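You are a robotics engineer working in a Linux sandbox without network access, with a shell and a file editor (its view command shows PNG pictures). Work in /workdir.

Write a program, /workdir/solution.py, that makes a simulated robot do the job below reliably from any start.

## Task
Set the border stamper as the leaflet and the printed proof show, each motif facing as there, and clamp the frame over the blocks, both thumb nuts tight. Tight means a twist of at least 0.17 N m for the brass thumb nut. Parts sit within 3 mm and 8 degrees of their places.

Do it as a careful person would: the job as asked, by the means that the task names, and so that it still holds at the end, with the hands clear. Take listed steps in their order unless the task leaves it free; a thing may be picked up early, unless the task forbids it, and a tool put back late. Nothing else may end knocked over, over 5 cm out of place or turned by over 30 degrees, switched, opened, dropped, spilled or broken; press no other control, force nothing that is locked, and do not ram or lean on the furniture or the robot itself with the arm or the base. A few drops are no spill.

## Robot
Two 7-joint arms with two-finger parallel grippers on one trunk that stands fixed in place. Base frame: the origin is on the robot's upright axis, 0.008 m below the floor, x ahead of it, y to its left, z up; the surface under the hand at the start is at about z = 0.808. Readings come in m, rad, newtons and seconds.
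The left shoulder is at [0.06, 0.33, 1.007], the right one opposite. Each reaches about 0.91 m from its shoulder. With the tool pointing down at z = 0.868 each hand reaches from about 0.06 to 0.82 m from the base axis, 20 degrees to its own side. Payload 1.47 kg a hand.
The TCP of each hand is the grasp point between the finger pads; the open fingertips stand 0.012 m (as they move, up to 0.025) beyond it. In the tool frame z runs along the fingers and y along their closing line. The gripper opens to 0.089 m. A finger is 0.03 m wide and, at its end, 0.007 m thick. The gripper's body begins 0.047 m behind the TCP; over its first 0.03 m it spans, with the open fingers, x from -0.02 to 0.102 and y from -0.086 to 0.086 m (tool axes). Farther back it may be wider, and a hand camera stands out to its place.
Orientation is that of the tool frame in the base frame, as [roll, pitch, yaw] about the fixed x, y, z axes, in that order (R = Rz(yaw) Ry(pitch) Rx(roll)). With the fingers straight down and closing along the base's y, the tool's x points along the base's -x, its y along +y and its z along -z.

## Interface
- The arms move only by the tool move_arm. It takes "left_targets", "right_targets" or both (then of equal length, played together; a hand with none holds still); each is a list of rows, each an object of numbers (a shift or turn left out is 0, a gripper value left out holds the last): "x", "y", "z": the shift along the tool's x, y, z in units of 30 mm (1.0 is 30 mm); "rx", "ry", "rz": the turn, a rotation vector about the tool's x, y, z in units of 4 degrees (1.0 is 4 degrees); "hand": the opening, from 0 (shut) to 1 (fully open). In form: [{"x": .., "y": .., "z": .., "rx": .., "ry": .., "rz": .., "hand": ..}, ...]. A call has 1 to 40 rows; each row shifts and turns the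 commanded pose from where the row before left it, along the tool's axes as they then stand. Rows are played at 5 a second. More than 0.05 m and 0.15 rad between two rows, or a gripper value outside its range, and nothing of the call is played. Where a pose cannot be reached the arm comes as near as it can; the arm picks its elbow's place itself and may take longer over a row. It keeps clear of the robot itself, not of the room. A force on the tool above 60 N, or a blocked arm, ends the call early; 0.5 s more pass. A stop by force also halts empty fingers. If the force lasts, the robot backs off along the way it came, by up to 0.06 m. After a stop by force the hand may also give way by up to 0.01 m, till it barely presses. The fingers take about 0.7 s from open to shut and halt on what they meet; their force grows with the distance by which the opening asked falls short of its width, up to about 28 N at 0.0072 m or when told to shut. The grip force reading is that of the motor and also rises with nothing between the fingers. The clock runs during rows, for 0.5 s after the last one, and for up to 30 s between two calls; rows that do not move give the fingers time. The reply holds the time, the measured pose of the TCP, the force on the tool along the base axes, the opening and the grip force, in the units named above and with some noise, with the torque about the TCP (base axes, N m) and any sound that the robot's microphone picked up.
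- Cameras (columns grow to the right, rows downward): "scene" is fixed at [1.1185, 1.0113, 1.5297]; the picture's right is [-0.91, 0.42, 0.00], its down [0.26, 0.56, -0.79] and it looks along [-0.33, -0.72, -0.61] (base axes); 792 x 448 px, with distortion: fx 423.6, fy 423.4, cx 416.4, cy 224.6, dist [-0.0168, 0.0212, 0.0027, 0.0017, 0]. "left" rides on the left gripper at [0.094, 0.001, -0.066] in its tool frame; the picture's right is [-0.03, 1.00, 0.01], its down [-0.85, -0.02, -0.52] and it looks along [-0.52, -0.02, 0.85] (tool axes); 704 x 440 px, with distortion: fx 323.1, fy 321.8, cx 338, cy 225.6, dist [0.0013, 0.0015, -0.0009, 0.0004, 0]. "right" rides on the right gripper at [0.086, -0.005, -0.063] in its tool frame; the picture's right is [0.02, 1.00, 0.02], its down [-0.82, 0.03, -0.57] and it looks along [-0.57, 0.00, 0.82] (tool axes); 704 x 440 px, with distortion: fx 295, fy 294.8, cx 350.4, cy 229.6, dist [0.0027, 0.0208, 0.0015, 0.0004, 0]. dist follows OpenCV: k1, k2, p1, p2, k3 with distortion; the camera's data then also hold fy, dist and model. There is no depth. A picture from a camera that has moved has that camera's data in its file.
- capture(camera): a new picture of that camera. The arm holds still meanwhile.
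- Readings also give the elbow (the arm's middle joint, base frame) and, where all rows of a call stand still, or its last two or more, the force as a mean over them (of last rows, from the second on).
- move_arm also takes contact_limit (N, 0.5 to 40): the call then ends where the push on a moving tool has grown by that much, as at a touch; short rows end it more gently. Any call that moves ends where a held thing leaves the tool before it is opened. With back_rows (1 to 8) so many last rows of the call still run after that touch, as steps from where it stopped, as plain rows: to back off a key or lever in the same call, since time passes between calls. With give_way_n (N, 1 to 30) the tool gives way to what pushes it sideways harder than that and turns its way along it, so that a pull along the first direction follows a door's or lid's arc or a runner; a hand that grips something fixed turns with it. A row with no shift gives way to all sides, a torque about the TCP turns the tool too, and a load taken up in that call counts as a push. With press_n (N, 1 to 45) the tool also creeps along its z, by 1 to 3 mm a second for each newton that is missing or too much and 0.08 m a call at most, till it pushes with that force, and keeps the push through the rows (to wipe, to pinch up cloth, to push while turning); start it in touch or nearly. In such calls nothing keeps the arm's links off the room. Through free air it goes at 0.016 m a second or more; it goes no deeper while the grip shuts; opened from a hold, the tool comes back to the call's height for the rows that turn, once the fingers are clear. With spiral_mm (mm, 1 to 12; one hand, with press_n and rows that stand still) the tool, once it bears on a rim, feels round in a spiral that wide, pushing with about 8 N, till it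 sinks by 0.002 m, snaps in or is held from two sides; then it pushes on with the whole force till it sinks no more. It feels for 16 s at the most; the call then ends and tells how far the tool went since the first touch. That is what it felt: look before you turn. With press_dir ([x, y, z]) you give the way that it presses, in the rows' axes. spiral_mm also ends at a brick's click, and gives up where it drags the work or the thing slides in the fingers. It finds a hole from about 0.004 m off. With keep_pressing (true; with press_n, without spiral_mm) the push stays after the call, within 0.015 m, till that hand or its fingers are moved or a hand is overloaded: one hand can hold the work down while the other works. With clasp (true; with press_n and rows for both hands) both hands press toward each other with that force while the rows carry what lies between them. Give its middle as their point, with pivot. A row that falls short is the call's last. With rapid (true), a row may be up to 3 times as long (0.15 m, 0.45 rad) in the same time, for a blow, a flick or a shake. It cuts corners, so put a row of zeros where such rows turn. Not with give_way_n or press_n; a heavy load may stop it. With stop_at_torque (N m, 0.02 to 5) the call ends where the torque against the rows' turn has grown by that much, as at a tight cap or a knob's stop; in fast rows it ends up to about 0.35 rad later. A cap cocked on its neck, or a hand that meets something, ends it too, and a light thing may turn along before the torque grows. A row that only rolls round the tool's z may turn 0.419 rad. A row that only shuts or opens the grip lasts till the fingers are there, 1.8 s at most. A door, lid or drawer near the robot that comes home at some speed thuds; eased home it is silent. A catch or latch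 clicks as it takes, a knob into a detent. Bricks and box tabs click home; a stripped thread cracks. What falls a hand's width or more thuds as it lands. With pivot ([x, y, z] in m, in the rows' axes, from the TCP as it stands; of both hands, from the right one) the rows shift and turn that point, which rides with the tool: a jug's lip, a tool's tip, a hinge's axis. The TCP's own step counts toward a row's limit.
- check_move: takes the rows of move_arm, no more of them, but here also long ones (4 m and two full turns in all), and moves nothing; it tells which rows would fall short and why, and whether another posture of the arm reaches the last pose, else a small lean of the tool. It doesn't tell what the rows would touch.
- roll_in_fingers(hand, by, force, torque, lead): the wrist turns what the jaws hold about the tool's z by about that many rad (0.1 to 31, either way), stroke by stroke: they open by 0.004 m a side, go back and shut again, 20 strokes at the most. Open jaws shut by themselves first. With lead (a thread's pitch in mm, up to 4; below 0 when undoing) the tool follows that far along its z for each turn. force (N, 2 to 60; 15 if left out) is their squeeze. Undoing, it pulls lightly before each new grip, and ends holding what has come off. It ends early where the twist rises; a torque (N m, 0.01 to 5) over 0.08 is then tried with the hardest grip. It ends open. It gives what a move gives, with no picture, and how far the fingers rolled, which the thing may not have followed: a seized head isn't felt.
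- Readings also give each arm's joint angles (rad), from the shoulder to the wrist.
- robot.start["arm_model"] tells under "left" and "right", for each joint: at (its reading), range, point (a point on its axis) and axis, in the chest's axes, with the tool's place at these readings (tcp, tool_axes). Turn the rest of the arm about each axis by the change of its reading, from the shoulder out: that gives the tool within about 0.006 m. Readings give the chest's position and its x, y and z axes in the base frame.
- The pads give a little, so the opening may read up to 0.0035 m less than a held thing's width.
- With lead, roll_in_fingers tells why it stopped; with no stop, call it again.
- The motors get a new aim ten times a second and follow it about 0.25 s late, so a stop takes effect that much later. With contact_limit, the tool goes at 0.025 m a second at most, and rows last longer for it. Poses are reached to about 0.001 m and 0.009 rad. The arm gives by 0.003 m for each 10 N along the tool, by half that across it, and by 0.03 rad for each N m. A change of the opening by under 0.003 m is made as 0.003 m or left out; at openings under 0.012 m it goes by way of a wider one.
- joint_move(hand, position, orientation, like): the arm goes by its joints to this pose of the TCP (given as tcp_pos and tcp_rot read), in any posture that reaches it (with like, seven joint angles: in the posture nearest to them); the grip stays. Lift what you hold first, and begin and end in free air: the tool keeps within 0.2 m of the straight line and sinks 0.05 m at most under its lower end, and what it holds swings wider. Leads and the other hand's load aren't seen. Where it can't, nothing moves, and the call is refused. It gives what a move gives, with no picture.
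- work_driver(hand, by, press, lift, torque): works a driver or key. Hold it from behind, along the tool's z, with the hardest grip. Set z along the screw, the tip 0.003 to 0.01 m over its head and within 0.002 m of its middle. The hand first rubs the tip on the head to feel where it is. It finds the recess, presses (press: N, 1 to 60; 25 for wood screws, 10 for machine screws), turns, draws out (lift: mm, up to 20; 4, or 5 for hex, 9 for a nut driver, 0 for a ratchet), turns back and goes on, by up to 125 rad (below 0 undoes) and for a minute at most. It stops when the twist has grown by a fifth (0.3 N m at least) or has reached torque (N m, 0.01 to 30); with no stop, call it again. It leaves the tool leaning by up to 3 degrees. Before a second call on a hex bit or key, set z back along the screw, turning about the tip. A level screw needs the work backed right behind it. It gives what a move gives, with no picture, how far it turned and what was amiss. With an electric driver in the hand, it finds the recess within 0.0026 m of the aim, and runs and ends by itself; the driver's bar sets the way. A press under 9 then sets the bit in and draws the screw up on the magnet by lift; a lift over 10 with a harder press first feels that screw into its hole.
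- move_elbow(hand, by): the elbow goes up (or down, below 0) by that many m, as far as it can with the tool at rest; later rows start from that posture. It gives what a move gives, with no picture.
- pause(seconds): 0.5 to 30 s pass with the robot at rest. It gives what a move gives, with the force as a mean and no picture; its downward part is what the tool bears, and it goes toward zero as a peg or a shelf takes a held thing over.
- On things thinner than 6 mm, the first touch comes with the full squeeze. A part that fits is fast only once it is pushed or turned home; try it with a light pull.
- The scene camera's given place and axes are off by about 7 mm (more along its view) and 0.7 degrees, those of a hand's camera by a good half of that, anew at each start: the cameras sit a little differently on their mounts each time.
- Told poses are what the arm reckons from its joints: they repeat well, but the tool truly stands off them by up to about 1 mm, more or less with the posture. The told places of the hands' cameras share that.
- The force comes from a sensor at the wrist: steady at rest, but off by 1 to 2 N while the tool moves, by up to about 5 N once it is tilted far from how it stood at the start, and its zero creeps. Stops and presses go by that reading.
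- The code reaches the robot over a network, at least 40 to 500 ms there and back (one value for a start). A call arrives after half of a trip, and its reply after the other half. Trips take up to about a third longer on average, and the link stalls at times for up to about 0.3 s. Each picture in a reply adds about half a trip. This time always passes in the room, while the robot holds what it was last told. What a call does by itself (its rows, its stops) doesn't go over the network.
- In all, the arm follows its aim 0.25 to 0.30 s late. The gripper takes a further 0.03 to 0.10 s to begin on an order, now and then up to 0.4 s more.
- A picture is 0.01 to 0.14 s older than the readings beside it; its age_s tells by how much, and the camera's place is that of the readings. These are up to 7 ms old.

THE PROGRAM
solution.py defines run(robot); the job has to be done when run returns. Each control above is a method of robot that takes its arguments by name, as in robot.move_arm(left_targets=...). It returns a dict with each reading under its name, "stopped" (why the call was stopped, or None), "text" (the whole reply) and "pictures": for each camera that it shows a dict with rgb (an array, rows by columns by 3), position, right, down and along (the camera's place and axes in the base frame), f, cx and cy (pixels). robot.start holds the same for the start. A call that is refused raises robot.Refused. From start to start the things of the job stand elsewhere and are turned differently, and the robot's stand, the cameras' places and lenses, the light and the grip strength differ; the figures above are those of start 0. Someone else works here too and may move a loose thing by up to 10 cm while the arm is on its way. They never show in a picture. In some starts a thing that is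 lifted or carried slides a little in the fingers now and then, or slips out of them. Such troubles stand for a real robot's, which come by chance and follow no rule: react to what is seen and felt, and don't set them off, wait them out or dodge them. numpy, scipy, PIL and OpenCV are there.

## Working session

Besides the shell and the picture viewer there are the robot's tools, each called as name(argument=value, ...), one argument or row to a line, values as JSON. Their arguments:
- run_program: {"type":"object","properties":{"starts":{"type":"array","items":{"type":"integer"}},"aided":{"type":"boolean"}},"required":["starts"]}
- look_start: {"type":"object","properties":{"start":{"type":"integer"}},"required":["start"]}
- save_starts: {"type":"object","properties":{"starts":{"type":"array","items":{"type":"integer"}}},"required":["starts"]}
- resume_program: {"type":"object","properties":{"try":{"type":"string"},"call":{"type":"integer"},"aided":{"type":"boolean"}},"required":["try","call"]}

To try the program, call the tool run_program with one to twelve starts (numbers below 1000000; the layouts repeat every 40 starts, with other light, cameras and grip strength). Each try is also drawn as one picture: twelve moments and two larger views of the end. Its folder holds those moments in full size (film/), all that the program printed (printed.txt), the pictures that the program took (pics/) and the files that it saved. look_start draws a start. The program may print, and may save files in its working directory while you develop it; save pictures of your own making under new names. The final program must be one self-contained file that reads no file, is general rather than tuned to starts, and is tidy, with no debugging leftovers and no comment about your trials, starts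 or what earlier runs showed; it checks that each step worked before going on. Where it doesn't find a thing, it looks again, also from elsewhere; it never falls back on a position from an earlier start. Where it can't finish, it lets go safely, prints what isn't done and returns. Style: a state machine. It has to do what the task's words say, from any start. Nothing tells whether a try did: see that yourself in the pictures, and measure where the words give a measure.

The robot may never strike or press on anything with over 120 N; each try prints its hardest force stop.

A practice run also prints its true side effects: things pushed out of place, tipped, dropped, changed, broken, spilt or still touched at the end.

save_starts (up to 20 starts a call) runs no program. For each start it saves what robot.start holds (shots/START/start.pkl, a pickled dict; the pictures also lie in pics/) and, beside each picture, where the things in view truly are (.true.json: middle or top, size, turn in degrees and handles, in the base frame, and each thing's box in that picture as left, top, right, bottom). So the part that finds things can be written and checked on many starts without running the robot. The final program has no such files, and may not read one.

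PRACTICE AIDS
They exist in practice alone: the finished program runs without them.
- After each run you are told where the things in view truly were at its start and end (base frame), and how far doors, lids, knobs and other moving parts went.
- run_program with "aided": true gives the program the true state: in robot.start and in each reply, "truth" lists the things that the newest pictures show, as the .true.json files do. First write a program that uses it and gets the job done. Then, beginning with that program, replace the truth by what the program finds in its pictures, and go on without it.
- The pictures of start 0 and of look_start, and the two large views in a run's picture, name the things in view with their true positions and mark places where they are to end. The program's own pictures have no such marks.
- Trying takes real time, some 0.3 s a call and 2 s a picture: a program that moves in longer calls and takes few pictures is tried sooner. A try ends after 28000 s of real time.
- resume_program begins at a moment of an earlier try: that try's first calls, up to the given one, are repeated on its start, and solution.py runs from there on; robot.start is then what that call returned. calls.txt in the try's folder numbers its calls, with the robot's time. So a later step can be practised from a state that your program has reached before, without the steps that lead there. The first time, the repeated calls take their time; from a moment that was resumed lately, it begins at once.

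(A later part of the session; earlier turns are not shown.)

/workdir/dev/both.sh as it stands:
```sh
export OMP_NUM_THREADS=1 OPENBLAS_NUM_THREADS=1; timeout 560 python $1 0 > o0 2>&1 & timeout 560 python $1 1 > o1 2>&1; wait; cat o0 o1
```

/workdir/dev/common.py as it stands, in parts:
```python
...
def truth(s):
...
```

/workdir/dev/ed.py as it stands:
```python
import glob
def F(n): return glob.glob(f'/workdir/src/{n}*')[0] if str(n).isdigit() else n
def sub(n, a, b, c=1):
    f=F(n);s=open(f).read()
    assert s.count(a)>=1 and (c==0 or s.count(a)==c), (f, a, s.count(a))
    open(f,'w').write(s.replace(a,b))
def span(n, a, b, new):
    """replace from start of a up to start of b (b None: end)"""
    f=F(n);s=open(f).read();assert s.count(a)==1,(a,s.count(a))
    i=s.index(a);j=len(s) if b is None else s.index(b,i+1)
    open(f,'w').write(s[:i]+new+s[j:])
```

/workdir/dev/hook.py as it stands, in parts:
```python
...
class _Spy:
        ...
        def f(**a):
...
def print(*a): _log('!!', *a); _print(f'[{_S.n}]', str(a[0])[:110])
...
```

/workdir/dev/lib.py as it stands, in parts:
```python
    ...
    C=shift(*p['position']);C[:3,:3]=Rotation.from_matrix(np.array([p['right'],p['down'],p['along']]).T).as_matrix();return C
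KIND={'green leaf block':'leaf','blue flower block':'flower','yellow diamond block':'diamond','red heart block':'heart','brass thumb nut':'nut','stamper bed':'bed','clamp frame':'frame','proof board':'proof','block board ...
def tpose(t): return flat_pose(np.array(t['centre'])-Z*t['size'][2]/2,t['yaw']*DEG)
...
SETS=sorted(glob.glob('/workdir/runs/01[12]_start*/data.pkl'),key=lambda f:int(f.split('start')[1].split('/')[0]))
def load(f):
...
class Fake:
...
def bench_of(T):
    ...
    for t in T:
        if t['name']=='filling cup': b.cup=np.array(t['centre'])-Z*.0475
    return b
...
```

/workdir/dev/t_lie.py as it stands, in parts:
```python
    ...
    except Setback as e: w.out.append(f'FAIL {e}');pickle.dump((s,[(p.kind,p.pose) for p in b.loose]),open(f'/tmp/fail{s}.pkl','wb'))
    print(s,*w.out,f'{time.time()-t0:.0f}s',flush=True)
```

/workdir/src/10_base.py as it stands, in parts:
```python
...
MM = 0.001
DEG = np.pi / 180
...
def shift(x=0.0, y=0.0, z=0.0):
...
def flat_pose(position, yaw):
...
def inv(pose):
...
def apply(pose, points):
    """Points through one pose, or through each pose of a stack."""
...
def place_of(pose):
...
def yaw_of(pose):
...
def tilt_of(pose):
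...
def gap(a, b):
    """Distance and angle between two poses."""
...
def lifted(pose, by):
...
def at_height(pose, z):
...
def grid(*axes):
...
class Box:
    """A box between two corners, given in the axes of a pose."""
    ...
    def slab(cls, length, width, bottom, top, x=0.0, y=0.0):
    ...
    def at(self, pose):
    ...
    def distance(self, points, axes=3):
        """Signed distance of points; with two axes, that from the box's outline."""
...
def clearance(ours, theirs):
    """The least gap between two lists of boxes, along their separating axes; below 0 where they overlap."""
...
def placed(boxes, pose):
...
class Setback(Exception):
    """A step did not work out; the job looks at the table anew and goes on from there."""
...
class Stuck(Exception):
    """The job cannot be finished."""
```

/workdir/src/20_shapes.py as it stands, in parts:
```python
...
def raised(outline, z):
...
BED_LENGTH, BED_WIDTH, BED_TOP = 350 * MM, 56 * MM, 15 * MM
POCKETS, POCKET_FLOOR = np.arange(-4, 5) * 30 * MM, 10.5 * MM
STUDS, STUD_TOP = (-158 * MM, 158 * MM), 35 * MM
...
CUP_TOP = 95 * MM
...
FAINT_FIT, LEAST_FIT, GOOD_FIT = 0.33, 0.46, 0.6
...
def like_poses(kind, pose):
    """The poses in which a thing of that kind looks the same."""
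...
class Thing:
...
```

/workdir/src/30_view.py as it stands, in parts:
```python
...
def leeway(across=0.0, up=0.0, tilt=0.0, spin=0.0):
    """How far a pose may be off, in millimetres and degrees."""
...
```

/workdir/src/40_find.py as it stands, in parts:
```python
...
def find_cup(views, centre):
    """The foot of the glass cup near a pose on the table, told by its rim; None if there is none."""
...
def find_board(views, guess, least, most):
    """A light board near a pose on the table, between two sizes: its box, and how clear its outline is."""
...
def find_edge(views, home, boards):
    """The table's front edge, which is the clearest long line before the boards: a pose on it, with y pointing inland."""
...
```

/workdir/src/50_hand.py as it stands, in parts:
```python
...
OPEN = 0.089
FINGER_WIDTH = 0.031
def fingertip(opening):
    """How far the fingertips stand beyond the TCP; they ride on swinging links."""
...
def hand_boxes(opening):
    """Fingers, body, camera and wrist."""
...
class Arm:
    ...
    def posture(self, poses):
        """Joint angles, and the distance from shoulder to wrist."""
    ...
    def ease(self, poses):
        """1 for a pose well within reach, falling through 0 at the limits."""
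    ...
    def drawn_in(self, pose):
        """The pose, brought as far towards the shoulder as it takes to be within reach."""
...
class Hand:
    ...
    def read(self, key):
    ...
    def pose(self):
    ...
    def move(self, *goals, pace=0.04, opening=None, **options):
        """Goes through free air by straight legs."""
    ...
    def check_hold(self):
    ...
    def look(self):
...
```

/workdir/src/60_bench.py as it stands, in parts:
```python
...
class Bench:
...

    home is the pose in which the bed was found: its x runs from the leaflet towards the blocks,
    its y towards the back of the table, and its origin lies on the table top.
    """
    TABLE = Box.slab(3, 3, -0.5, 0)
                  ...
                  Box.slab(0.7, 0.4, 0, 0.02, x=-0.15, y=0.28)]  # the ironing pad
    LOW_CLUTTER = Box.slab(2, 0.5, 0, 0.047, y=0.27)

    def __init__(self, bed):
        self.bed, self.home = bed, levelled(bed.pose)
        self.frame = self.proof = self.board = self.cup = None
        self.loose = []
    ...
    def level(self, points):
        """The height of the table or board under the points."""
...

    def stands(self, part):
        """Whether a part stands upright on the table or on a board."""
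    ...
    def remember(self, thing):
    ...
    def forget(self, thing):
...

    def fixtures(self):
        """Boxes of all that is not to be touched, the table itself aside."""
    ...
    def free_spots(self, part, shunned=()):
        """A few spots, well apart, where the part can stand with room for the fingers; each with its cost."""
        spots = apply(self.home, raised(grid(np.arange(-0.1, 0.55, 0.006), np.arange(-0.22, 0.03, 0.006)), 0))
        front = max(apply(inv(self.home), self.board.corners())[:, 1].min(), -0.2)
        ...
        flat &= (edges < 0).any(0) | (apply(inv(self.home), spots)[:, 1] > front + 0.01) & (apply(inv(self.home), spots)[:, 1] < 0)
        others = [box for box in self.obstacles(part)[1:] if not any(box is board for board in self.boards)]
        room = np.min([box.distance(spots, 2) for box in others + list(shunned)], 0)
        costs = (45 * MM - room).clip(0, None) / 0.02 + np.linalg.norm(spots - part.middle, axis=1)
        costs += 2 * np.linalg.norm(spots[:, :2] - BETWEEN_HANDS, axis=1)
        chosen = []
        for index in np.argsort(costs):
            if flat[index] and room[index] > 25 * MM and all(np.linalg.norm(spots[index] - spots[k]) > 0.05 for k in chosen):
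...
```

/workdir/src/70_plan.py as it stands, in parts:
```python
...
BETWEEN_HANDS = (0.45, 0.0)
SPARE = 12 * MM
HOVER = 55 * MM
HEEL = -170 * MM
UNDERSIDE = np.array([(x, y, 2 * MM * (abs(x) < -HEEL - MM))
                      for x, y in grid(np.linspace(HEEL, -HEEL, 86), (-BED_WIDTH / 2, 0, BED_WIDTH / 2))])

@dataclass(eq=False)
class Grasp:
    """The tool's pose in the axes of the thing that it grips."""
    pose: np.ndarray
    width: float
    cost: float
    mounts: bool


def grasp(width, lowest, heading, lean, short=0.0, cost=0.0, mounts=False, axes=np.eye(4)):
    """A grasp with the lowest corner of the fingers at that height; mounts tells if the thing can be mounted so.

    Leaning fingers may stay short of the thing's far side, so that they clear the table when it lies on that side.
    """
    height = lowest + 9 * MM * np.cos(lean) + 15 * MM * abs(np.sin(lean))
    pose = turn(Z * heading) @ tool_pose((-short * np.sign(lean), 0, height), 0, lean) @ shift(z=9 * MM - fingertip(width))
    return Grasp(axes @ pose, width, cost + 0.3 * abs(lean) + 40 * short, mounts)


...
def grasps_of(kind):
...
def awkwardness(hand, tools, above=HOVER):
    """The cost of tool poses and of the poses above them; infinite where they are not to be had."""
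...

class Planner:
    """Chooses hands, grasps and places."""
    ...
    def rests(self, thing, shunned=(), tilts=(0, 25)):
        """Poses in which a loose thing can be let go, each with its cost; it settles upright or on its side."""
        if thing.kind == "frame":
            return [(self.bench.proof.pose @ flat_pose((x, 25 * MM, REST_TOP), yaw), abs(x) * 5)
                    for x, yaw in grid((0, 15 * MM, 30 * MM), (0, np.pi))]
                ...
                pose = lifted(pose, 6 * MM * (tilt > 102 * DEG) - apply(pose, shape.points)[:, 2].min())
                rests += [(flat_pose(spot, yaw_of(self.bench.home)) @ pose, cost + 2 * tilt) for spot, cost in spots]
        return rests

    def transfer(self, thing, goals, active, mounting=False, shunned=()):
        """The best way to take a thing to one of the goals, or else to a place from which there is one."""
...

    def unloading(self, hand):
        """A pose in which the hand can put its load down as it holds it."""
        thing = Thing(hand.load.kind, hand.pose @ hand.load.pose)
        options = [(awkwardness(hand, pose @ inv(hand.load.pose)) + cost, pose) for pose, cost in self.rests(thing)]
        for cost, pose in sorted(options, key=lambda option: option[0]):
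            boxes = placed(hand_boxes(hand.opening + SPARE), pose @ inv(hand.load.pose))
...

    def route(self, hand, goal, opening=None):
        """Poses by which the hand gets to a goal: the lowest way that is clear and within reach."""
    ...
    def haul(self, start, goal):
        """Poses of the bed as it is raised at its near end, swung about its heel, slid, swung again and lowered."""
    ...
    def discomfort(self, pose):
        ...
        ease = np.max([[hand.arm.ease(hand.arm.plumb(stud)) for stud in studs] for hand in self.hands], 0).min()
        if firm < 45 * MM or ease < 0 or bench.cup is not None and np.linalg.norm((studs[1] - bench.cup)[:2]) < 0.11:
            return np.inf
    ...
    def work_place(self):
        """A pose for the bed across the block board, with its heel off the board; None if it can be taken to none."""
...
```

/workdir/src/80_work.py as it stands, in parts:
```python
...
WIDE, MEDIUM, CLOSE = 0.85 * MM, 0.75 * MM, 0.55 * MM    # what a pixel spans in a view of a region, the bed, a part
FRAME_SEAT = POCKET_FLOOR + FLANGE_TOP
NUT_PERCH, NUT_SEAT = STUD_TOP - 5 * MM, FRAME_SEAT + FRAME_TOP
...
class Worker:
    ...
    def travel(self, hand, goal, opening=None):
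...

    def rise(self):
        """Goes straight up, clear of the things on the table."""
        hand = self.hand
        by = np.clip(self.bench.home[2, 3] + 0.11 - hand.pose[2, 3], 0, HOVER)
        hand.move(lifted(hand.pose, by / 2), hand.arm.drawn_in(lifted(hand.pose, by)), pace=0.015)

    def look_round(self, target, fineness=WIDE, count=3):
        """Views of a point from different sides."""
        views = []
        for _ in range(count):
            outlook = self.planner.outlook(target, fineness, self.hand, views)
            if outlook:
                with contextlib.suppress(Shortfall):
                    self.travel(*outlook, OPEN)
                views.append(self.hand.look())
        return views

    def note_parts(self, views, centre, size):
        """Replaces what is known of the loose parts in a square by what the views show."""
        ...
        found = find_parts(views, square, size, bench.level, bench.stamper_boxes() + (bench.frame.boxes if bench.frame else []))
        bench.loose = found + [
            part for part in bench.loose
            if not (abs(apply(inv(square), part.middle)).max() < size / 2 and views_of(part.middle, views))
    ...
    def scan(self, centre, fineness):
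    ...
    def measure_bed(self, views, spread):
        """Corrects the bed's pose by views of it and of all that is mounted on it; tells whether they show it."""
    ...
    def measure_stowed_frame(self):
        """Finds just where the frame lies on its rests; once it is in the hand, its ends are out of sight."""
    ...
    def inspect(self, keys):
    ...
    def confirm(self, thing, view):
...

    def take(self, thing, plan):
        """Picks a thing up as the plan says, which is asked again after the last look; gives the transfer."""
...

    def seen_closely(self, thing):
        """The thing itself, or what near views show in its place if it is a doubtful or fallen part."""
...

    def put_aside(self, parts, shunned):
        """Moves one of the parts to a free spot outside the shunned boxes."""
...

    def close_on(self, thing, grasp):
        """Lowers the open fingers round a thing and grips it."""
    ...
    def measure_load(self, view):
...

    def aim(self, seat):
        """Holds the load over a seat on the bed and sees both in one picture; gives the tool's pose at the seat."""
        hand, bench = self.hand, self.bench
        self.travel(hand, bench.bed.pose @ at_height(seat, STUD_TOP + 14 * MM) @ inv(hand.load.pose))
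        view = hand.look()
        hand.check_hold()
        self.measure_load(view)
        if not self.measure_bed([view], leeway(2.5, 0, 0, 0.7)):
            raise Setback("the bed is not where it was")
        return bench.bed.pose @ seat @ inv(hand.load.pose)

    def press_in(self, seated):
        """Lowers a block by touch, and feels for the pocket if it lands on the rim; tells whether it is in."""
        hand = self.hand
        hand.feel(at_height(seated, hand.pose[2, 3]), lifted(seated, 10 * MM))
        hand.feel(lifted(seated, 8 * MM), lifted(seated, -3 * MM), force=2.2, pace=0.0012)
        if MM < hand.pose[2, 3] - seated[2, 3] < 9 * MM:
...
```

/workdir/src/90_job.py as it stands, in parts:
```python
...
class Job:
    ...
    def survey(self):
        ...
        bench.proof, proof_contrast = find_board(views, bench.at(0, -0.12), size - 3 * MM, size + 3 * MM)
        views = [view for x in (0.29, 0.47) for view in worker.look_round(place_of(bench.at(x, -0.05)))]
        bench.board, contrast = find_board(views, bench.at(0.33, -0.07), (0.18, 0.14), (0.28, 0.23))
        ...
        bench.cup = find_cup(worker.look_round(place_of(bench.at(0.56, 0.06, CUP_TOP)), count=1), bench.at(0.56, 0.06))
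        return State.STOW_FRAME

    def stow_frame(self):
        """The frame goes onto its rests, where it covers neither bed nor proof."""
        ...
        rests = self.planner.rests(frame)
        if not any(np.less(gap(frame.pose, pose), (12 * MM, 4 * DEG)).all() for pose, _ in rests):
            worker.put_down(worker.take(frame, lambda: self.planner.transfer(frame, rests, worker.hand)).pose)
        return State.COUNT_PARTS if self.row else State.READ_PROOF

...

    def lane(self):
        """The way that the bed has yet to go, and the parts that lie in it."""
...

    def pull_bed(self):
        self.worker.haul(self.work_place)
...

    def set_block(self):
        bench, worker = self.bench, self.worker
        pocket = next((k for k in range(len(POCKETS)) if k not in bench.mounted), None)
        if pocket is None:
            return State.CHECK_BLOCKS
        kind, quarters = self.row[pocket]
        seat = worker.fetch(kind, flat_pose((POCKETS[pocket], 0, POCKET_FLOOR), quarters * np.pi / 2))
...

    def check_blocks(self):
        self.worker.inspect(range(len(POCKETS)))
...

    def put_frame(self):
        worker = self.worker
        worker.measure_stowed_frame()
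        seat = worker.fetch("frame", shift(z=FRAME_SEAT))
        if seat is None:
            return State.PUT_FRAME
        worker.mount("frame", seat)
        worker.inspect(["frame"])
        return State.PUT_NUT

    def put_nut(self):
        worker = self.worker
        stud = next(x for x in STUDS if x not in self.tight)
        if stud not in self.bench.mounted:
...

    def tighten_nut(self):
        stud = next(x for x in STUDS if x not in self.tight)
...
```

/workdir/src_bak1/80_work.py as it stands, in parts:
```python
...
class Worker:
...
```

View /workdir/view/a.png

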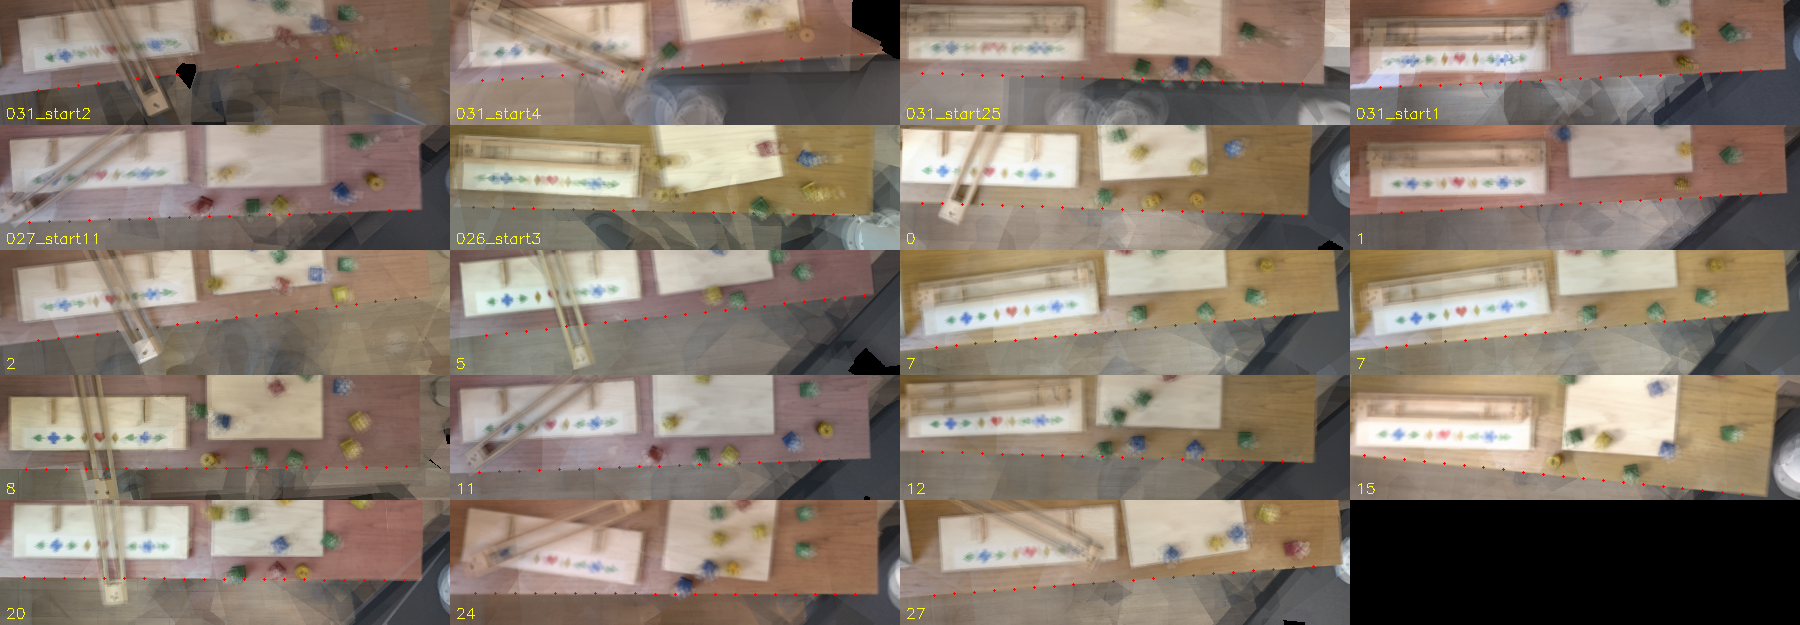

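```bash
cd /workdir/dev && cat > e2.py <<'E'
from ed import *
# --- bench
sub(60,'''    home is the pose in which the bed was found: its x runs from the leaflet towards the blocks,
    its y towards the back of the table, and its origin lies on the table top.
''','''    home is the pose in which the bed was found: its x runs from the leaflet towards the blocks,
    its y towards the back of the table, and its origin lies on the table top. edge is a like pose on the front edge.
''')
sub(60,'''    LOW_CLUTTER = Box.slab(2, 0.5, 0, 0.047, y=0.27)
''','''    LOW_CLUTTER = Box.slab(2, 0.5, 0, 0.047, y=0.27)
    BRINK = 0.11    # what is dropped nearer than this to the edge may bounce off the table
''')
sub(60,'self.frame = self.proof = self.board = self.cup = None','self.frame = self.proof = self.board = self.edge = self.cup = None')
sub(60,'''    def stands(self, part):''','''    def inland(self, points):
        """How far the points lie from the table's front edge."""
        return apply(inv(self.edge), points)[..., 1]

    def stands(self, part):''')
sub(60,'''    def fixtures(self):''','''    def over_bed(self):
        return [Box.slab(BED_LENGTH, BED_WIDTH - 10 * MM, BED_TOP, 0.1).at(self.bed.pose)]

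    def parts_in(self, boxes):
        return [part for part in self.loose if clearance(part.boxes, boxes) < 0]

    def near_cup(self, point, reach):
        return self.cup is not None and np.linalg.norm((point - self.cup)[:2]) < reach

    def fixtures(self):''')
span(60,'        spots = apply(self.home, raised(grid(np.arange(-0.1, 0.55','        others = ','''        spots = apply(self.edge, raised(grid(np.arange(-0.1, 0.55, 0.006), np.arange(0.045, 0.24, 0.006)), 0))
        edges = np.array([board.distance(spots, 2) for board in self.boards])
        flat = ((edges < -22 * MM) | (edges > 30 * MM)).all(0)
''')
sub(60,'''        costs += 2 * np.linalg.norm(spots[:, :2] - BETWEEN_HANDS, axis=1)
''','''        costs += 2 * np.linalg.norm(spots[:, :2] - BETWEEN_HANDS, axis=1)
        costs += (self.BRINK - self.inland(spots)).clip(0, None) / 0.05
''')
# --- planner
span(70,'@dataclass\nclass Transfer','class Planner','''@dataclass
class Place:
    """A pose for a thing, and what speaks against it; a seat on the bed has a key."""
    pose: np.ndarray
    cost: float = 0.0
    key: object = None


@dataclass
class Transfer:
    """A way to carry a thing to a place."""
    hand: Hand
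    grasp: Grasp
    place: Place
    cost: float


''')
sub(70,'''        """Poses in which a loose thing can be let go, each with its cost; it settles upright or on its side."""''','''        """Places at which a loose thing can be let go; it settles upright or on its side."""''')
sub(70,'return [(self.bench.proof.pose @ flat_pose','return [Place(self.bench.proof.pose @ flat_pose')
sub(70,'rests += [(flat_pose(spot','rests += [Place(flat_pose(spot')
span(70,'    def transfer(self','    def unloading','''    def transfer(self, thing, goals, active, stop_tilts=(), shunned=()):
        """The best way to take a thing to one of the goals, or else to a stop with such a tilt from which there is one."""
        grasps = grasps_of(thing.kind)
        grips = np.array([one.pose for one in grasps])
        obstacles = self.bench.obstacles(thing)

        def cramp(pose, index):
            room = clearance(placed(hand_boxes(grasps[index].width + SPARE), pose @ grips[index]), obstacles)
            return np.inf if room < 0 else max(0.0, 1 - room / (4 * MM))

        def costs_at(places):
            poses, costs = np.array([place.pose for place in places]), np.array([place.cost for place in places])
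            return np.array([awkwardness(hand, poses[:, None] @ grips) + costs[:, None] for hand in self.hands])

        def cheapest(places, costs):
            least, choice = np.inf, None
            for hand, place, index in zip(*np.unravel_index(np.argsort(costs, None)[:400], costs.shape)):
                if costs[hand, place, index] >= least:
                    break
                cost = costs[hand, place, index] + cramp(places[place].pose, index)
                if cost < least:
                    least, choice = cost, Transfer(self.hands[hand], grasps[index], places[place], cost)
            return choice

        if not goals:
            return None
        picking = costs_at([Place(thing.pose)])
        for costs, hand in zip(picking, self.hands):
            rolls = hand.arm.posture(thing.pose @ grips)[0][:, 6]
            costs += 0.05 * abs(rolls - hand.read("joint angles")[6]) if hand is active else 0.6
        for index in np.flatnonzero(np.isfinite(picking).any((0, 1))):
            picking[..., index] += cramp(thing.pose, index) + grasps[index].cost
        putting = costs_at(goals) + [0 if goals[0].key is None else one.seating for one in grasps]
        direct = cheapest(goals, picking + putting)
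        stops = self.rests(thing, shunned, stop_tilts) if stop_tilts and not direct else []
        if not stops:
            return direct
        onward = putting.min(1) + SECOND_CARRY
        for hand, index in np.argwhere(np.isfinite(onward)):
            onward[hand, index] += cramp(goals[putting[hand, :, index].argmin()].pose, index) + grasps[index].cost
        poses = np.array([stop.pose for stop in stops])
        tips = poses[:, None] @ np.array([one.pose @ shift(z=fingertip(one.width + SPARE)) for one in grasps])
        digging = tips[..., 2, 3] - abs(tips[..., 2, 0]) * FINGER_WIDTH / 2 < self.bench.level(place_of(poses))[:, None]
        stopping = np.where(digging, np.inf, costs_at(stops) + self.chance.uniform(0, 0.2, (len(stops), 1)))
        return cheapest(stops, picking + stopping + (stopping + onward[:, None]).min((0, 2))[:, None])

    def seats(self, kind, wanted):
        """The places on the bed for a kind of thing; wanted holds things by their keys, posed in the bed's axes."""
        return [Place(self.bench.bed.pose @ pose, key=key)
                for key, seat in wanted.items() if seat.kind == kind for pose in like_poses(kind, seat.pose)]

    def aside(self, part, active, shunned, wanted=None):
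        """The best way to get a part out of the shunned boxes: into a wanted seat that is handy, or onto a free spot."""
        seating = wanted and self.transfer(part, self.seats(part.kind, wanted), active)
        if seating and seating.cost < HANDY:
            return seating
        rests = [replace(place, cost=place.cost + SECOND_CARRY) for place in self.rests(part, shunned)]
        return self.transfer(part, rests, active, (90, 105) if part.kind == "nut" else (100, 120), shunned)

''')
sub(70,'''        options = [(awkwardness(hand, pose @ inv(hand.load.pose)) + cost, pose) for pose, cost in self.rests(thing)]
''','''        options = [(awkwardness(hand, rest.pose @ inv(hand.load.pose)) + rest.cost, rest.pose) for rest in self.rests(thing)]
''')
sub(70,'HOVER = 55 * MM\n','''HOVER = 55 * MM
SECOND_CARRY, HANDY = 2.0, 2.4    # costs: of having to take a thing again, and the most that a handy transfer has
''')
span(70,'@dataclass(eq=False)\nclass Grasp','    Leaning fingers','''@dataclass(eq=False)
class Grasp:
    """The tool's pose in the axes of the thing that it grips; seating is the further cost of mounting the thing so."""
    pose: np.ndarray
    width: float
    cost: float
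    seating: float


def grasp(width, lowest, heading, lean, short=0.0, cost=0.0, mounts=False, axes=np.eye(4)):
    """A grasp with the lowest corner of the fingers at that height; mounts tells if the thing can be mounted so.

    A lean below 0 brings the camera low, from where it judges a seat badly.
''')
sub(70,'cost + 0.3 * abs(lean) + 40 * short, mounts)','cost + 0.3 * abs(lean) + 40 * short, 3 * min(lean, 0) ** 2 if mounts else np.inf)')
sub(70,'''    def route(self''','''    def ascent(self, hand):
        """Poses by which the hand rises clear of the table; where there is room, it draws a part in from the brink."""
        bench, start = self.bench, hand.pose
        by = np.clip(bench.home[2, 3] + 0.11 - start[2, 3], 0, HOVER)
        if hand.load and hand.load.kind != "frame":
            boxes, obstacles = hand.boxes(), bench.obstacles()
            for inward, share in grid(np.arange(bench.BRINK - bench.inland(place_of(start)), 0.01, -0.025), (0.3, 0.6)):
                stops = [lifted(start, share * by), lifted(shift(*bench.edge[:3, 1] * inward) @ start, by)]
                room = min(clearance(placed(boxes, pose), obstacles) for pose in hand.way(*stops, 0.008))
                if room > 7 * MM and hand.arm.ease(stops[1]) > 0:
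                    return stops
        return [lifted(start, by / 2), hand.arm.drawn_in(lifted(start, by))]

    def route(self''')
sub(70,'''ease < 0 or bench.cup is not None and np.linalg.norm((studs[1] - bench.cup)[:2]) < 0.11:''','ease < 0 or bench.near_cup(studs[1], 0.11):')
# --- worker
span(80,'    def rise(self)','    def note_parts','''    def rise(self):
        self.hand.move(*self.planner.ascent(self.hand), pace=0.015)

    def look_round(self, target, fineness=WIDE, count=3):
        """Views of a point from different sides; if none can be had, one from where the hand is."""
        views = []
        for _ in range(count):
            outlook = self.planner.outlook(target, fineness, self.hand, views)
            if outlook:
                with contextlib.suppress(Shortfall):
                    self.travel(*outlook, OPEN)
                views.append(self.hand.look())
        return views or [self.hand.look()]

''')
sub(80,'''        bench.loose = found + [
''','''        bench.loose = [part for part in found if not bench.near_cup(part.middle, 40 * MM)] + [
''')
span(80,'    def take(self, thing','    def seen_closely','''    def carry(self, thing, plan):
        """Picks a thing up and mounts it or puts it down, as the plan says, which is asked again after the last look."""
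        transfer = plan()
        for looked in (False, True):
            if not transfer:
                raise Setback(f"there is no way to take the {thing.kind}")
            hand, opening = transfer.hand, transfer.grasp.width + SPARE
            above = lifted(thing.pose @ transfer.grasp.pose, HOVER)
            if not looked or hand is not self.hand or gap(hand.pose, above)[1] > 0.2:
                self.travel(hand, above, opening)
            if not looked:
                self.confirm(thing, hand.look())
                transfer = plan()
        self.close_on(thing, transfer.grasp)
        self.bench.forget(thing)
        self.rise()
        if transfer.place.key is None:
            self.put_down(transfer.place.pose)
        else:
            self.mount(transfer.place.key, inv(self.bench.bed.pose) @ transfer.place.pose)

    def carry_one(self, things, plan, shunned=()):
        """Carries that one of the things for which the plan is best; failing that, sets one upright or makes room."""
        def effort(thing):
            transfer = way(thing)
            return transfer.cost + 3 * (thing.fit < GOOD_FIT) if transfer else np.inf

        def making_way(part):
            return self.planner.aside(part, self.hand, [*shunned, *elbow_room])

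        bench = self.bench
        elbow_room = [Box(box.pose, box.low - 30 * MM, box.high + 30 * MM) for thing in things for box in thing.boxes]
        fallen = [part for part in bench.loose if part in things and not bench.stands(part)]
        beside = [part for part in bench.parts_in(elbow_room) if part not in things]
        for choice, way in ((things, plan), (fallen, making_way), (beside, making_way)):
            efforts = list(map(effort, choice))
            if np.isfinite(efforts).any():
                thing = self.seen_closely(choice[np.argmin(efforts)])
                self.carry(thing, lambda: way(thing))
                return
        raise Setback(f"there is no way to take the {things[0].kind}")

''')
span(80,'    def put_aside','    def close_on','''    def clear(self, parts, shunned, wanted=None):
        """Takes one of the parts out of the shunned boxes, at best into one of the wanted seats."""
        self.carry_one(parts, lambda part: self.planner.aside(part, self.hand, shunned, wanted), shunned)

    def fill(self, key, seat):
        """Mounts a part as the seat shows, unless one must first be moved, off the bed or for a better grasp.

        Tells whether the seat is filled.
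        """
        bench = self.bench
        strays = bench.parts_in(bench.over_bed())
        things = [thing for thing in [*bench.loose, bench.frame] if thing and thing.kind == seat.kind]
        if strays:
            self.clear(strays, bench.over_bed())
        elif things:
            goals = self.planner.seats(seat.kind, {key: seat})
            self.carry_one(things, lambda thing: self.planner.transfer(thing, goals, self.hand, stop_tilts=(0,)))
        else:
            raise Setback(f"a {seat.kind} is missing")
        return key in bench.mounted

''')
span(80,'    def aim(self','    def press_in','''    def aim(self, seat):
        """Holds the load over a seat on the bed and sees both in one picture; gives the tool's pose at the seat.

        The bed's height is left free in the fit, as any error in it would shift the bed along the line of sight.
        """
        hand, bench, height = self.hand, self.bench, self.bench.bed.pose[2, 3]
        self.travel(hand, bench.bed.pose @ at_height(seat, STUD_TOP + 14 * MM) @ inv(hand.load.pose))
        view = hand.look()
        hand.check_hold()
        self.measure_load(view)
        if not self.measure_bed([view], leeway(2.5, 1.2, 0, 0.7)):
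            raise Setback("the bed is not where it was")
        bench.bed.pose = at_height(bench.bed.pose, height)
        return bench.bed.pose @ seat @ inv(hand.load.pose)

''')
# --- job
span(90,'        views = [view for x in (0.29, 0.47)','        return State.STOW_FRAME\n\n    def stow','''        beside = [view for x in (0.29, 0.47) for view in worker.look_round(place_of(bench.at(x, -0.05)))]
        bench.board, contrast = find_board(beside, bench.at(0.33, -0.07), (0.18, 0.14), (0.28, 0.23))
        if min(contrast, proof_contrast) < 0.25:
            raise Setback("one of the boards is not in sight")
        bench.edge = find_edge(views + beside, bench.home, bench.boards)
        bench.cup = find_cup(worker.look_round(place_of(bench.at(0.56, 0.06, CUP_TOP)), count=1), bench.at(0.56, 0.06))
        worker.note_parts(beside, place_of(bench.at(0.38, -0.07)), 0.5)
''')
sub(90,'''        if not any(np.less(gap(frame.pose, pose), (12 * MM, 4 * DEG)).all() for pose, _ in rests):
            worker.put_down(worker.take(frame, lambda: self.planner.transfer(frame, rests, worker.hand)).pose)
''','''        if not any(np.less(gap(frame.pose, rest.pose), (12 * MM, 4 * DEG)).all() for rest in rests):
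            worker.carry(frame, lambda: self.planner.transfer(frame, rests, worker.hand))
''')
span(90,'    def lane(self)','    def pull_bed','''    def unset(self):
        """The blocks that are yet to be set, by the numbers of their pockets and posed in the bed's axes."""
        return {pocket: Thing(kind, flat_pose((POCKETS[pocket], 0, POCKET_FLOOR), quarters * np.pi / 2))
                for pocket, (kind, quarters) in enumerate(self.row) if pocket not in self.bench.mounted}

    def lane(self):
        """The way that the bed has yet to go."""
        if self.work_place is None:
            self.work_place = self.planner.work_place()
        if self.work_place is None:
            raise Stuck("the bed cannot be brought within reach")
        return self.planner.lane(self.planner.haul(self.bench.bed.pose, self.work_place))

    def clear_lane(self):
        """Blocks in the bed's way go straight into their pockets if these are within reach; other parts go aside."""
        bench, lane = self.bench, self.lane()
        parts = bench.parts_in(bench.over_bed()) or bench.parts_in(lane)
        if not parts:
            return State.CHECK_LANE
        self.worker.clear(parts, lane, self.unset())
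        return State.CLEAR_LANE

    def check_lane(self):
        self.worker.scan(apply(self.work_place, 0.04 * X), WIDE)
        return State.CLEAR_LANE if self.bench.parts_in(self.lane()) else State.PULL_BED

''')
span(90,'    def set_block','    def check_blocks','''    def set_block(self):
        pocket = min(self.unset())
        self.worker.fill(pocket, self.unset()[pocket])
        return self.onward()

''')
span(90,'    def put_frame','    def tighten_nut','''    def put_frame(self):
        self.worker.measure_stowed_frame()
        if not self.worker.fill("frame", Thing("frame", shift(z=FRAME_SEAT))):
            return State.PUT_FRAME
        self.worker.inspect(["frame"])
        return State.PUT_NUT

    def put_nut(self):
        stud = next(x for x in STUDS if x not in self.tight)
        perched = stud in self.bench.mounted or self.worker.fill(stud, Thing("nut", shift(stud, 0, NUT_PERCH)))
        return State.TIGHTEN_NUT if perched else State.PUT_NUT

''')
E
python e2.py && cat > t_plan.py <<'E'
from lib import *
ROW=[('leaf',2),('flower',0),('leaf',0),('diamond',0),('heart',0),('diamond',0),('leaf',2),('flower',0),('leaf',0)]
FULL={int(f.split('start')[1].split('/')[0]):f for f in SETS}
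class W(Worker):
    log=[]
    def seen_closely(s,t): return t
    def carry(s,thing,plan):
        t=plan();s.hand=t.hand;b=s.bench;b.forget(thing)
        lean=np.sign(t.grasp.pose[2,0])*(180-tilt_of(t.grasp.pose)/DEG)
        if t.place.key is None: b.remember(Thing(thing.kind,t.place.pose));s.log.append(f'{thing.kind[0].upper()}@{b.inland(place_of(t.place.pose))*1e3:.0f}')
        else: b.mounted[t.place.key]=Thing(thing.kind,inv(b.bed.pose)@t.place.pose);s.log.append(f"{t.hand.name[0]}{lean:.0f}"+(f'/{t.cost:.1f}' if t.cost>1.6 else ''))
for s in range(int(sys.argv[1]),28,2):
    T=truth(s)
    if s in FULL:
        T=list({(t['name'],tuple(t['centre'])):t for t in T+[t for d in pickle.load(open(FULL[s],'rb'))[1] for t in d[5] if t['name'] in('proof board','filling cup')]}.values())
    try: b=bench_of(T)
    except KeyError as e: print(s,'no',e);continue
    d=b.board.centre-b.proof.centre;b.edge=flat_pose(place_of(b.home),np.arctan2(d[1],d[0])-9*DEG)@shift(y=-.215)
    j=Job(Fake(start(s)));j.bench=b;j.worker=w=W(j.hands,b);j.planner=pl=w.planner;j.row=ROW;w.log=[];t0=time.time()
    b.frame.pose=pl.rests(b.frame)[0].pose
    for p in b.loose: p.pose=at_height(p.pose,b.level(p.middle))
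    try:
        while j.clear_lane() is State.CLEAR_LANE: pass
        b.bed.pose=pl.haul(b.bed.pose,j.work_place)[-1];w.log.append('|')
        while j.unset(): j.set_block()
        for x in STUDS:
            while j.put_nut() is State.PUT_NUT: pass
            j.tight.add(x)
    except (Setback,Stuck) as e: w.log.append(str(e))
    print(s,f'y{yaw_of(inv(b.home)@j.work_place)/DEG:.0f}',*w.log,f'{time.time()-t0:.0f}s',flush=True)
E
time bash both.sh t_plan.py
```

```text
0 y-15 l15 l15 r15 l30/2.3 F@111 | l0 l0 l0 l0 l0 r0 r0 9s
2 y3 l15 l15 l15 L@129 D@87 N@189 | r45/2.3 L@123 l30/1.9 l30 r30/2.3 r15 r0 l0 r0 18s
4 no 'board'
6 y-24 l15 l15 r15 r15 L@87 D@69 | r0 r0 r0 r0 r0 r0 r0 10s
8 y-24 l0 l0 N@69 | l0 l0 l0 l0 l0 r0 r-15/1.8 r0 r0 6s
10 y0 l15 l-15 l30/1.9 D@87 N@87 | l0 r0 r0 r0 r0 r0 r0 r0 8s
12 y-15 l0 l0 l15 N@123 N@177 | l0 l0 l0 l0 l0 l0 l0 l0 8s
14 y-24 l0 l15 l15 N@99 | l0 l0 l0 l0 l0 r0 l0 l0 7s
16 y-3 l0 l0 l0 r0 l15 r15/1.7 | r0 r0 r-15 r0 r0 4s
18 y-9 l0 l0 l0 r0 l15 l0 N@111 | r0 r0 r0 r0 r0 9s
20 y-3 l15 r-15/2.0 D@105 l30/2.4 N@111 | r0 r0 r0 r0 r0 r0 r0 r0 7s
22 y-3 l0 l0 l0 l0 l0 | l0 l0 l0 l0 l0 l0 5s
24 y-36 l15 l30 N@75 D@45 H@51 L@45 N@45 L@63 | l0 l0 l0 l0 l0 l15 l0 r0 l0 12s
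26 y-12 r0 r0 r15 H@111 N@81 | r0 r0 L@111 r0 r0 r0 r0 r0 r0 6s
1 y-0 l0 l0 l15 l15 l30 | l0 l0 l0 r0 l0 l0 7s
3 y-21 l15 r15 r30 r15/1.9 l30/2.3 H@69 | r0 r0 r0 r0 r0 r0 7s
5 y6 l15 l30/1.7 l15/1.8 l30/1.8 N@117 N@195 | l0 l0 l0 l0 l0 l0 l0 13s
7 y-21 l15 l15 l15 l30 l30/1.8 l30/2.0 L@237 | r0 r0 l-15/1.7 l0 l0 7s
9 no 'board'
11 y-12 l0 l0 l15 l0 l30 | l0 l0 l0 l0 l0 l0 7s
13 y-18 l15 l15/2.2 L@93 | r0 r0 r0 r0 r0 l0 l0 r0 r0 7s
15 y-36 l15 r-15/1.9 r30 N@129 | r0 r0 r0 r0 r-15 r0 r0 r0 8s
17 y-33 l15 l15 l15 l30 l45/2.1 N@81 D@75 | r0 r0 r0 r0 r0 r0 9s
19 y-15 l0 l15 l15 N@117 | r0 r0 r0 r0 r0 r0 r0 r0 7s
21 y-12 l0 l0 l15 N@117 | l0 l0 l0 l0 l0 l15 l0 l0 7s
23 y3 l15 r15/1.7 r30 N@93 H@81 D@81 | r0 r0 r0 r0 r0 r0 r0 r0 9s
25 no 'board'
27 y-9 l15 l30 r15 r30 D@105 L@111 | r0 r0 l0 l0 r0 r0 r0 6s
real	1m49.379s
user	3m19.978s
sys	0m1.629s
```

```bash
cd /workdir && cat > dev/x2.py <<'E'
def _experiment(j):
    j.bench.edge = j.bench.home @ flat_pose((-.0055, -.1969, 0), -1.6 * DEG)
    j.run()
E
python dev/build.py resume=031_start25:486 extra=x2.py until=TIGHTEN_NUT
```

```text
2226 lines
```

resume_program(
  try="031_start25",
  call=486,
  aided=true,
)

```text
start 25: the program ran to its end; ended at 1338 s after 57 calls; force stops 0; side effects: none; picture: runs/032_start25/film.png
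truly, at the start (base frame, m): stamper bed middle [0.425, 0.547, 0.817], turned -88.0 degrees; green leaf block middle [0.335, 0.051, 0.811], turned 65.0 degrees; blue flower block middle [0.265, 0.18, 0.811], turned 178.0 degrees; green leaf block middle [0.26, 0.135, 0.811], turned -133.0 degrees; yellow diamond block middle [0.389, 0.229, 0.819], turned 179.0 degrees; red heart block middle [0.433, 0.291, 0.819], turned -135.0 degrees; yellow diamond block middle [0.491, 0.219, 0.815], turned 93.0 degrees; green leaf block middle [0.256, 0.257, 0.811], turned 72.0 degrees; blue flower block middle [0.453, 0.175, 0.819], turned -94.0 degrees; green leaf block middle [0.453, 0.126, 0.819], turned -133.0 degrees; clamp frame middle [0.341, 0.55, 0.819], turned -89.0 degrees; brass thumb nut middle [0.434, 0.065, 0.807], turned 14.0 degrees; brass thumb nut middle [0.478, 0.333, 0.811], turned 172.0 degrees; proof board middle [0.316, 0.549, 0.807], turned -89.0 degrees; spray button middle [0.657, 0.608, 0.942], slid to -0.0 (shut 0.0, open 0.005); filler flap middle [0.655, 0.596, 0.913], turned to 0.0 degrees (shut 0.0, open 125.0)
truly, at the end (base frame, m): stamper bed middle [0.398, 0.236, 0.823], turned -103.0 degrees; green leaf block middle [0.425, 0.353, 0.827], turned 77.0 degrees; blue flower block middle [0.377, 0.148, 0.827], turned 77.0 degrees; green leaf block middle [0.384, 0.178, 0.827], turned 77.0 degrees; yellow diamond block middle [0.405, 0.265, 0.827], turned -104.0 degrees; red heart block middle [0.397, 0.237, 0.827], turned -103.0 degrees; yellow diamond block middle [0.391, 0.207, 0.827], turned -104.0 degrees; green leaf block middle [0.37, 0.12, 0.827], turned -103.0 degrees; blue flower block middle [0.418, 0.324, 0.827], turned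 -14.0 degrees; green leaf block middle [0.411, 0.295, 0.827], turned -103.0 degrees; clamp frame middle [0.397, 0.237, 0.826], turned 77.0 degrees; brass thumb nut middle [0.408, 0.073, 0.807], turned -157.0 degrees; brass thumb nut middle [0.434, 0.39, 0.843], turned -158.0 degrees; block board middle [0.383, 0.215, 0.804], turned -89.0 degrees; proof board middle [0.316, 0.549, 0.807], turned -89.0 degrees; silicone iron rest middle [0.673, 0.234, 0.803], turned 1.0 degrees
truly, parts that move: spray button slides from 0 (shut) to 5 (open) mm: -0 at the start, -0 to -0 on the way, -0 at the end; filler flap turns from 0 (shut) to 125 (open) degrees: 0 at the start, 0 to 0 on the way, 0 at the end; steam dial turns from 0 (shut) to 120 (open) degrees: 0 at the start, 0 to 0 on the way, 0 at the end; trigger turns from 0 (shut) to 17 (open) degrees: -0 at the start, -0 to -0 on the way, -0 at the end
[10] PUT_NUT: there is no way to take the nut
[57] Not done: 2 of the nuts are not tight; the stamper is not back in its place.
```

```bash
cd /workdir; dev/lg 032_start25 0 100 220
```

```text
[1 p0] FIND_BED cpu 1
[1 p0] PUT_NUT cpu 1
[10 p3] parts nut(474.6 -32.0 14.6 y-135.5 t177.4)0.76 nut(38.2 -136.1 8.0 y-120.0 t0.0)0.00
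[10 p3] !! PUT_NUT: there is no way to take the nut
[10 p3] RECOVER cpu 5
[22 p6] bed True (310.6 -37.7 6.0 y-15.3 t0.0) 0.74 err[-1.6 -0.2 -0.1] y-0.4 t0
[31 p9] parts nut(474.2 -32.3 13.6 y-79.0 t178.8)0.81 nut(38.2 -136.1 8.0 y-120.0 t0.0)0.00
[31 p9] COUNT_PARTS cpu 33
[31 p9] PUT_NUT cpu 33
[36 p10] UNTWIST left [-0. -0.2 0. 1.7 -0. 1.7 -0. ]
[42 p12] parts nut(33.5 -143.0 8.0 y129.3 t0.0)0.81 nut(474.2 -32.3 13.6 y-79.0 t178.8)0.81
[45 p13] confirm left nut (33.3 -142.9 8.0 y129.3 t0.0) 0.70 err[ 0.2 0.5 -0.3] y-4.8 t0
[48 p13] feel False [-0.3 -0.4 -0.5] 0.07 [ 0.4 -0.3 1. ]
[49 p13] held nut 25.9 (-0.0 -0.0 33.0 y-90.0 t179.7)
[53 p14] load (-0.1 0.0 33.0 y-90.0 t179.7) err[-0.2 -1.4 -0.2] y-5.7 t0
[53 p14] bed True (311.1 -37.7 5.9 y-15.4 t0.0) 0.72 err[-1.6 -0.7 -0.1] y-0.6 t0
[54 p14] feel True [0.1 0. 3.5] -0.01 [ 0.8 -0.1 0.7]
[55 p14] feel True [0.1 0. 3.5] 0.11 [ 0.5 -0.1 1.2]
[55 p14] FIT True left nut tool off [ 0.1 0.2 -0.5] lean 0 head 180
[57 p14] TIGHTEN_NUT cpu 39
[57 p14] !! Not done: 2 of the nuts are not tight; the stamper is not back in its place.
```

```bash
cd /workdir/dev && cat > e3.py <<'E'
from ed import *
span(80,'    def carry_one','    def seen_closely','''    def carry_one(self, things, plan, shunned=()):
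        """Carries that one of the things for which the plan is best; failing that, sets one upright or makes room."""
        def effort(thing):
            transfer = way(thing)
            return transfer.cost + 3 * (thing.fit < GOOD_FIT) if transfer else np.inf

        def making_way(part):
            return self.planner.aside(part, self.hand, [*shunned, *elbow_room])

        def planned_or_upright(thing):
            return plan(thing) or thing in bench.loose and not bench.stands(thing) and making_way(thing)

        bench = self.bench
        elbow_room = [Box(box.pose, box.low - 30 * MM, box.high + 30 * MM) for thing in things for box in thing.boxes]
        beside = [part for part in bench.parts_in(elbow_room) if part not in things]
        for choice, way in ((things, planned_or_upright), (beside, making_way)):
            efforts = list(map(effort, choice))
            if np.isfinite(efforts).any():
                thing = self.seen_closely(choice[np.argmin(efforts)])
                self.carry(thing, functools.partial(way, thing))
                return
        raise Setback(f"there is no way to take the {things[0].kind}")

''')
E
python e3.py; cd ..; cat > dev/x2.py <<'E'
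def _experiment(j):
    j.tight.add(STUDS[0]); j.find_bed = lambda: State.PUT_NUT
    j.run()
E
python dev/build.py resume=032_start25:57 extra=x2.py until=TIGHTEN_NUT; tail -2 runs/032_start25/calls.txt; head -2 runs/032_start25/calls.txt
```

```text
2228 lines
542 1336.1 s move_arm
543 1337.8 s move_arm
1 8.8 s move_arm
2 10.6 s move_arm
```

resume_program(
  try="032_start25",
  call=543,
  aided=true,
)

```text
start 25: the program ran to its end; ended at 1662 s after 95 calls; force stops 0; side effects: none; picture: runs/033_start25/film.png
truly, at the start (base frame, m): stamper bed middle [0.425, 0.547, 0.817], turned -88.0 degrees; green leaf block middle [0.335, 0.051, 0.811], turned 65.0 degrees; blue flower block middle [0.265, 0.18, 0.811], turned 178.0 degrees; green leaf block middle [0.26, 0.135, 0.811], turned -133.0 degrees; yellow diamond block middle [0.389, 0.229, 0.819], turned 179.0 degrees; red heart block middle [0.433, 0.291, 0.819], turned -135.0 degrees; yellow diamond block middle [0.491, 0.219, 0.815], turned 93.0 degrees; green leaf block middle [0.256, 0.257, 0.811], turned 72.0 degrees; blue flower block middle [0.453, 0.175, 0.819], turned -94.0 degrees; green leaf block middle [0.453, 0.126, 0.819], turned -133.0 degrees; clamp frame middle [0.341, 0.55, 0.819], turned -89.0 degrees; brass thumb nut middle [0.434, 0.065, 0.807], turned 14.0 degrees; brass thumb nut middle [0.478, 0.333, 0.811], turned 172.0 degrees; proof board middle [0.316, 0.549, 0.807], turned -89.0 degrees; spray button middle [0.657, 0.608, 0.942], slid to -0.0 (shut 0.0, open 0.005); filler flap middle [0.655, 0.596, 0.913], turned to 0.0 degrees (shut 0.0, open 125.0)
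truly, at the end (base frame, m): stamper bed middle [0.398, 0.236, 0.823], turned -103.0 degrees; green leaf block middle [0.425, 0.353, 0.827], turned 77.0 degrees; blue flower block middle [0.377, 0.148, 0.827], turned 77.0 degrees; green leaf block middle [0.384, 0.178, 0.827], turned 77.0 degrees; yellow diamond block middle [0.405, 0.265, 0.827], turned -104.0 degrees; red heart block middle [0.397, 0.237, 0.827], turned -103.0 degrees; yellow diamond block middle [0.391, 0.207, 0.827], turned -104.0 degrees; green leaf block middle [0.37, 0.12, 0.827], turned -103.0 degrees; blue flower block middle [0.418, 0.324, 0.827], turned -14.0 degrees; green leaf block middle [0.411, 0.295, 0.827], turned -103.0 degrees; clamp frame middle [0.397, 0.237, 0.826], turned 77.0 degrees; brass thumb nut middle [0.408, 0.073, 0.807], turned -157.0 degrees; brass thumb nut middle [0.434, 0.39, 0.843], turned -158.0 degrees; proof board middle [0.316, 0.549, 0.807], turned -89.0 degrees
truly, parts that move: spray button slides from 0 (shut) to 5 (open) mm: -0 at the start, -0 to -0 on the way, -0 at the end; filler flap turns from 0 (shut) to 125 (open) degrees: 0 at the start, 0 to 0 on the way, 0 at the end; steam dial turns from 0 (shut) to 120 (open) degrees: 0 at the start, 0 to 0 on the way, 0 at the end
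[1] PUT_NUT: there is no way to take the nut
[22] PUT_NUT: there is no way to take the nut
[45] PUT_NUT: there is no way to take the nut
[68] PUT_NUT: there is no way to take the nut
[91] PUT_NUT: there is no way to take the nut
[95] Not done: 1 of the nuts are not tight; the stamper is not back in its place.
```

```bash
cd /workdir; dev/lg 033_start25 0 400 200
```

```text
[1 p0] FIND_BED cpu 0
[1 p0] PUT_NUT cpu 0
[1 p0] !! PUT_NUT: there is no way to take the nut
[1 p0] RECOVER cpu 1
[13 p3] bed True (311.0 -37.7 6.0 y-15.3 t0.0) 0.74 err[-1.6 -0.6 -0.1] y-0.4 t0
[22 p6] parts nut(474.2 -32.3 13.6 y-79.0 t178.8)0.81
[22 p6] COUNT_PARTS cpu 65
[22 p6] PUT_NUT cpu 65
[22 p6] !! PUT_NUT: there is no way to take the nut
[22 p6] RECOVER cpu 66
[30 p7] UNTWIST left [-0. -0.2 0. 1.7 0. 1.7 -0. ]
[36 p9] bed True (310.8 -37.7 6.0 y-15.3 t0.0) 0.74 err[-1.5 -0.4 -0.1] y-0.5 t0
[45 p12] parts nut(474.2 -32.3 13.6 y-79.0 t178.8)0.81
[45 p12] COUNT_PARTS cpu 113
[45 p12] PUT_NUT cpu 113
[45 p12] !! PUT_NUT: there is no way to take the nut
[45 p12] RECOVER cpu 114
[53 p13] UNTWIST left [-0. -0.2 0. 1.7 -0. 1.7 -0. ]
[59 p15] bed True (310.7 -37.6 6.0 y-15.3 t0.0) 0.74 err[-1.5 -0.3 -0.1] y-0.4 t0
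[68 p18] parts nut(474.2 -32.3 13.6 y-79.0 t178.8)0.81
[68 p18] COUNT_PARTS cpu 166
[68 p18] PUT_NUT cpu 166
[68 p18] !! PUT_NUT: there is no way to take the nut
[68 p18] RECOVER cpu 167
[76 p19] UNTWIST left [-0. -0.2 0. 1.7 0. 1.7 0. ]
[82 p21] bed True (310.8 -37.7 6.0 y-15.3 t0.0) 0.75 err[-1.6 -0.4 -0.1] y-0.4 t0
[91 p24] parts nut(474.2 -32.3 13.6 y-79.0 t178.8)0.81
[91 p24] COUNT_PARTS cpu 214
[91 p24] PUT_NUT cpu 214
[91 p24] !! PUT_NUT: there is no way to take the nut
[91 p24] WITHDRAW cpu 215
[95 p24] !! Not done: 1 of the nuts are not tight; the stamper is not back in its place.
```

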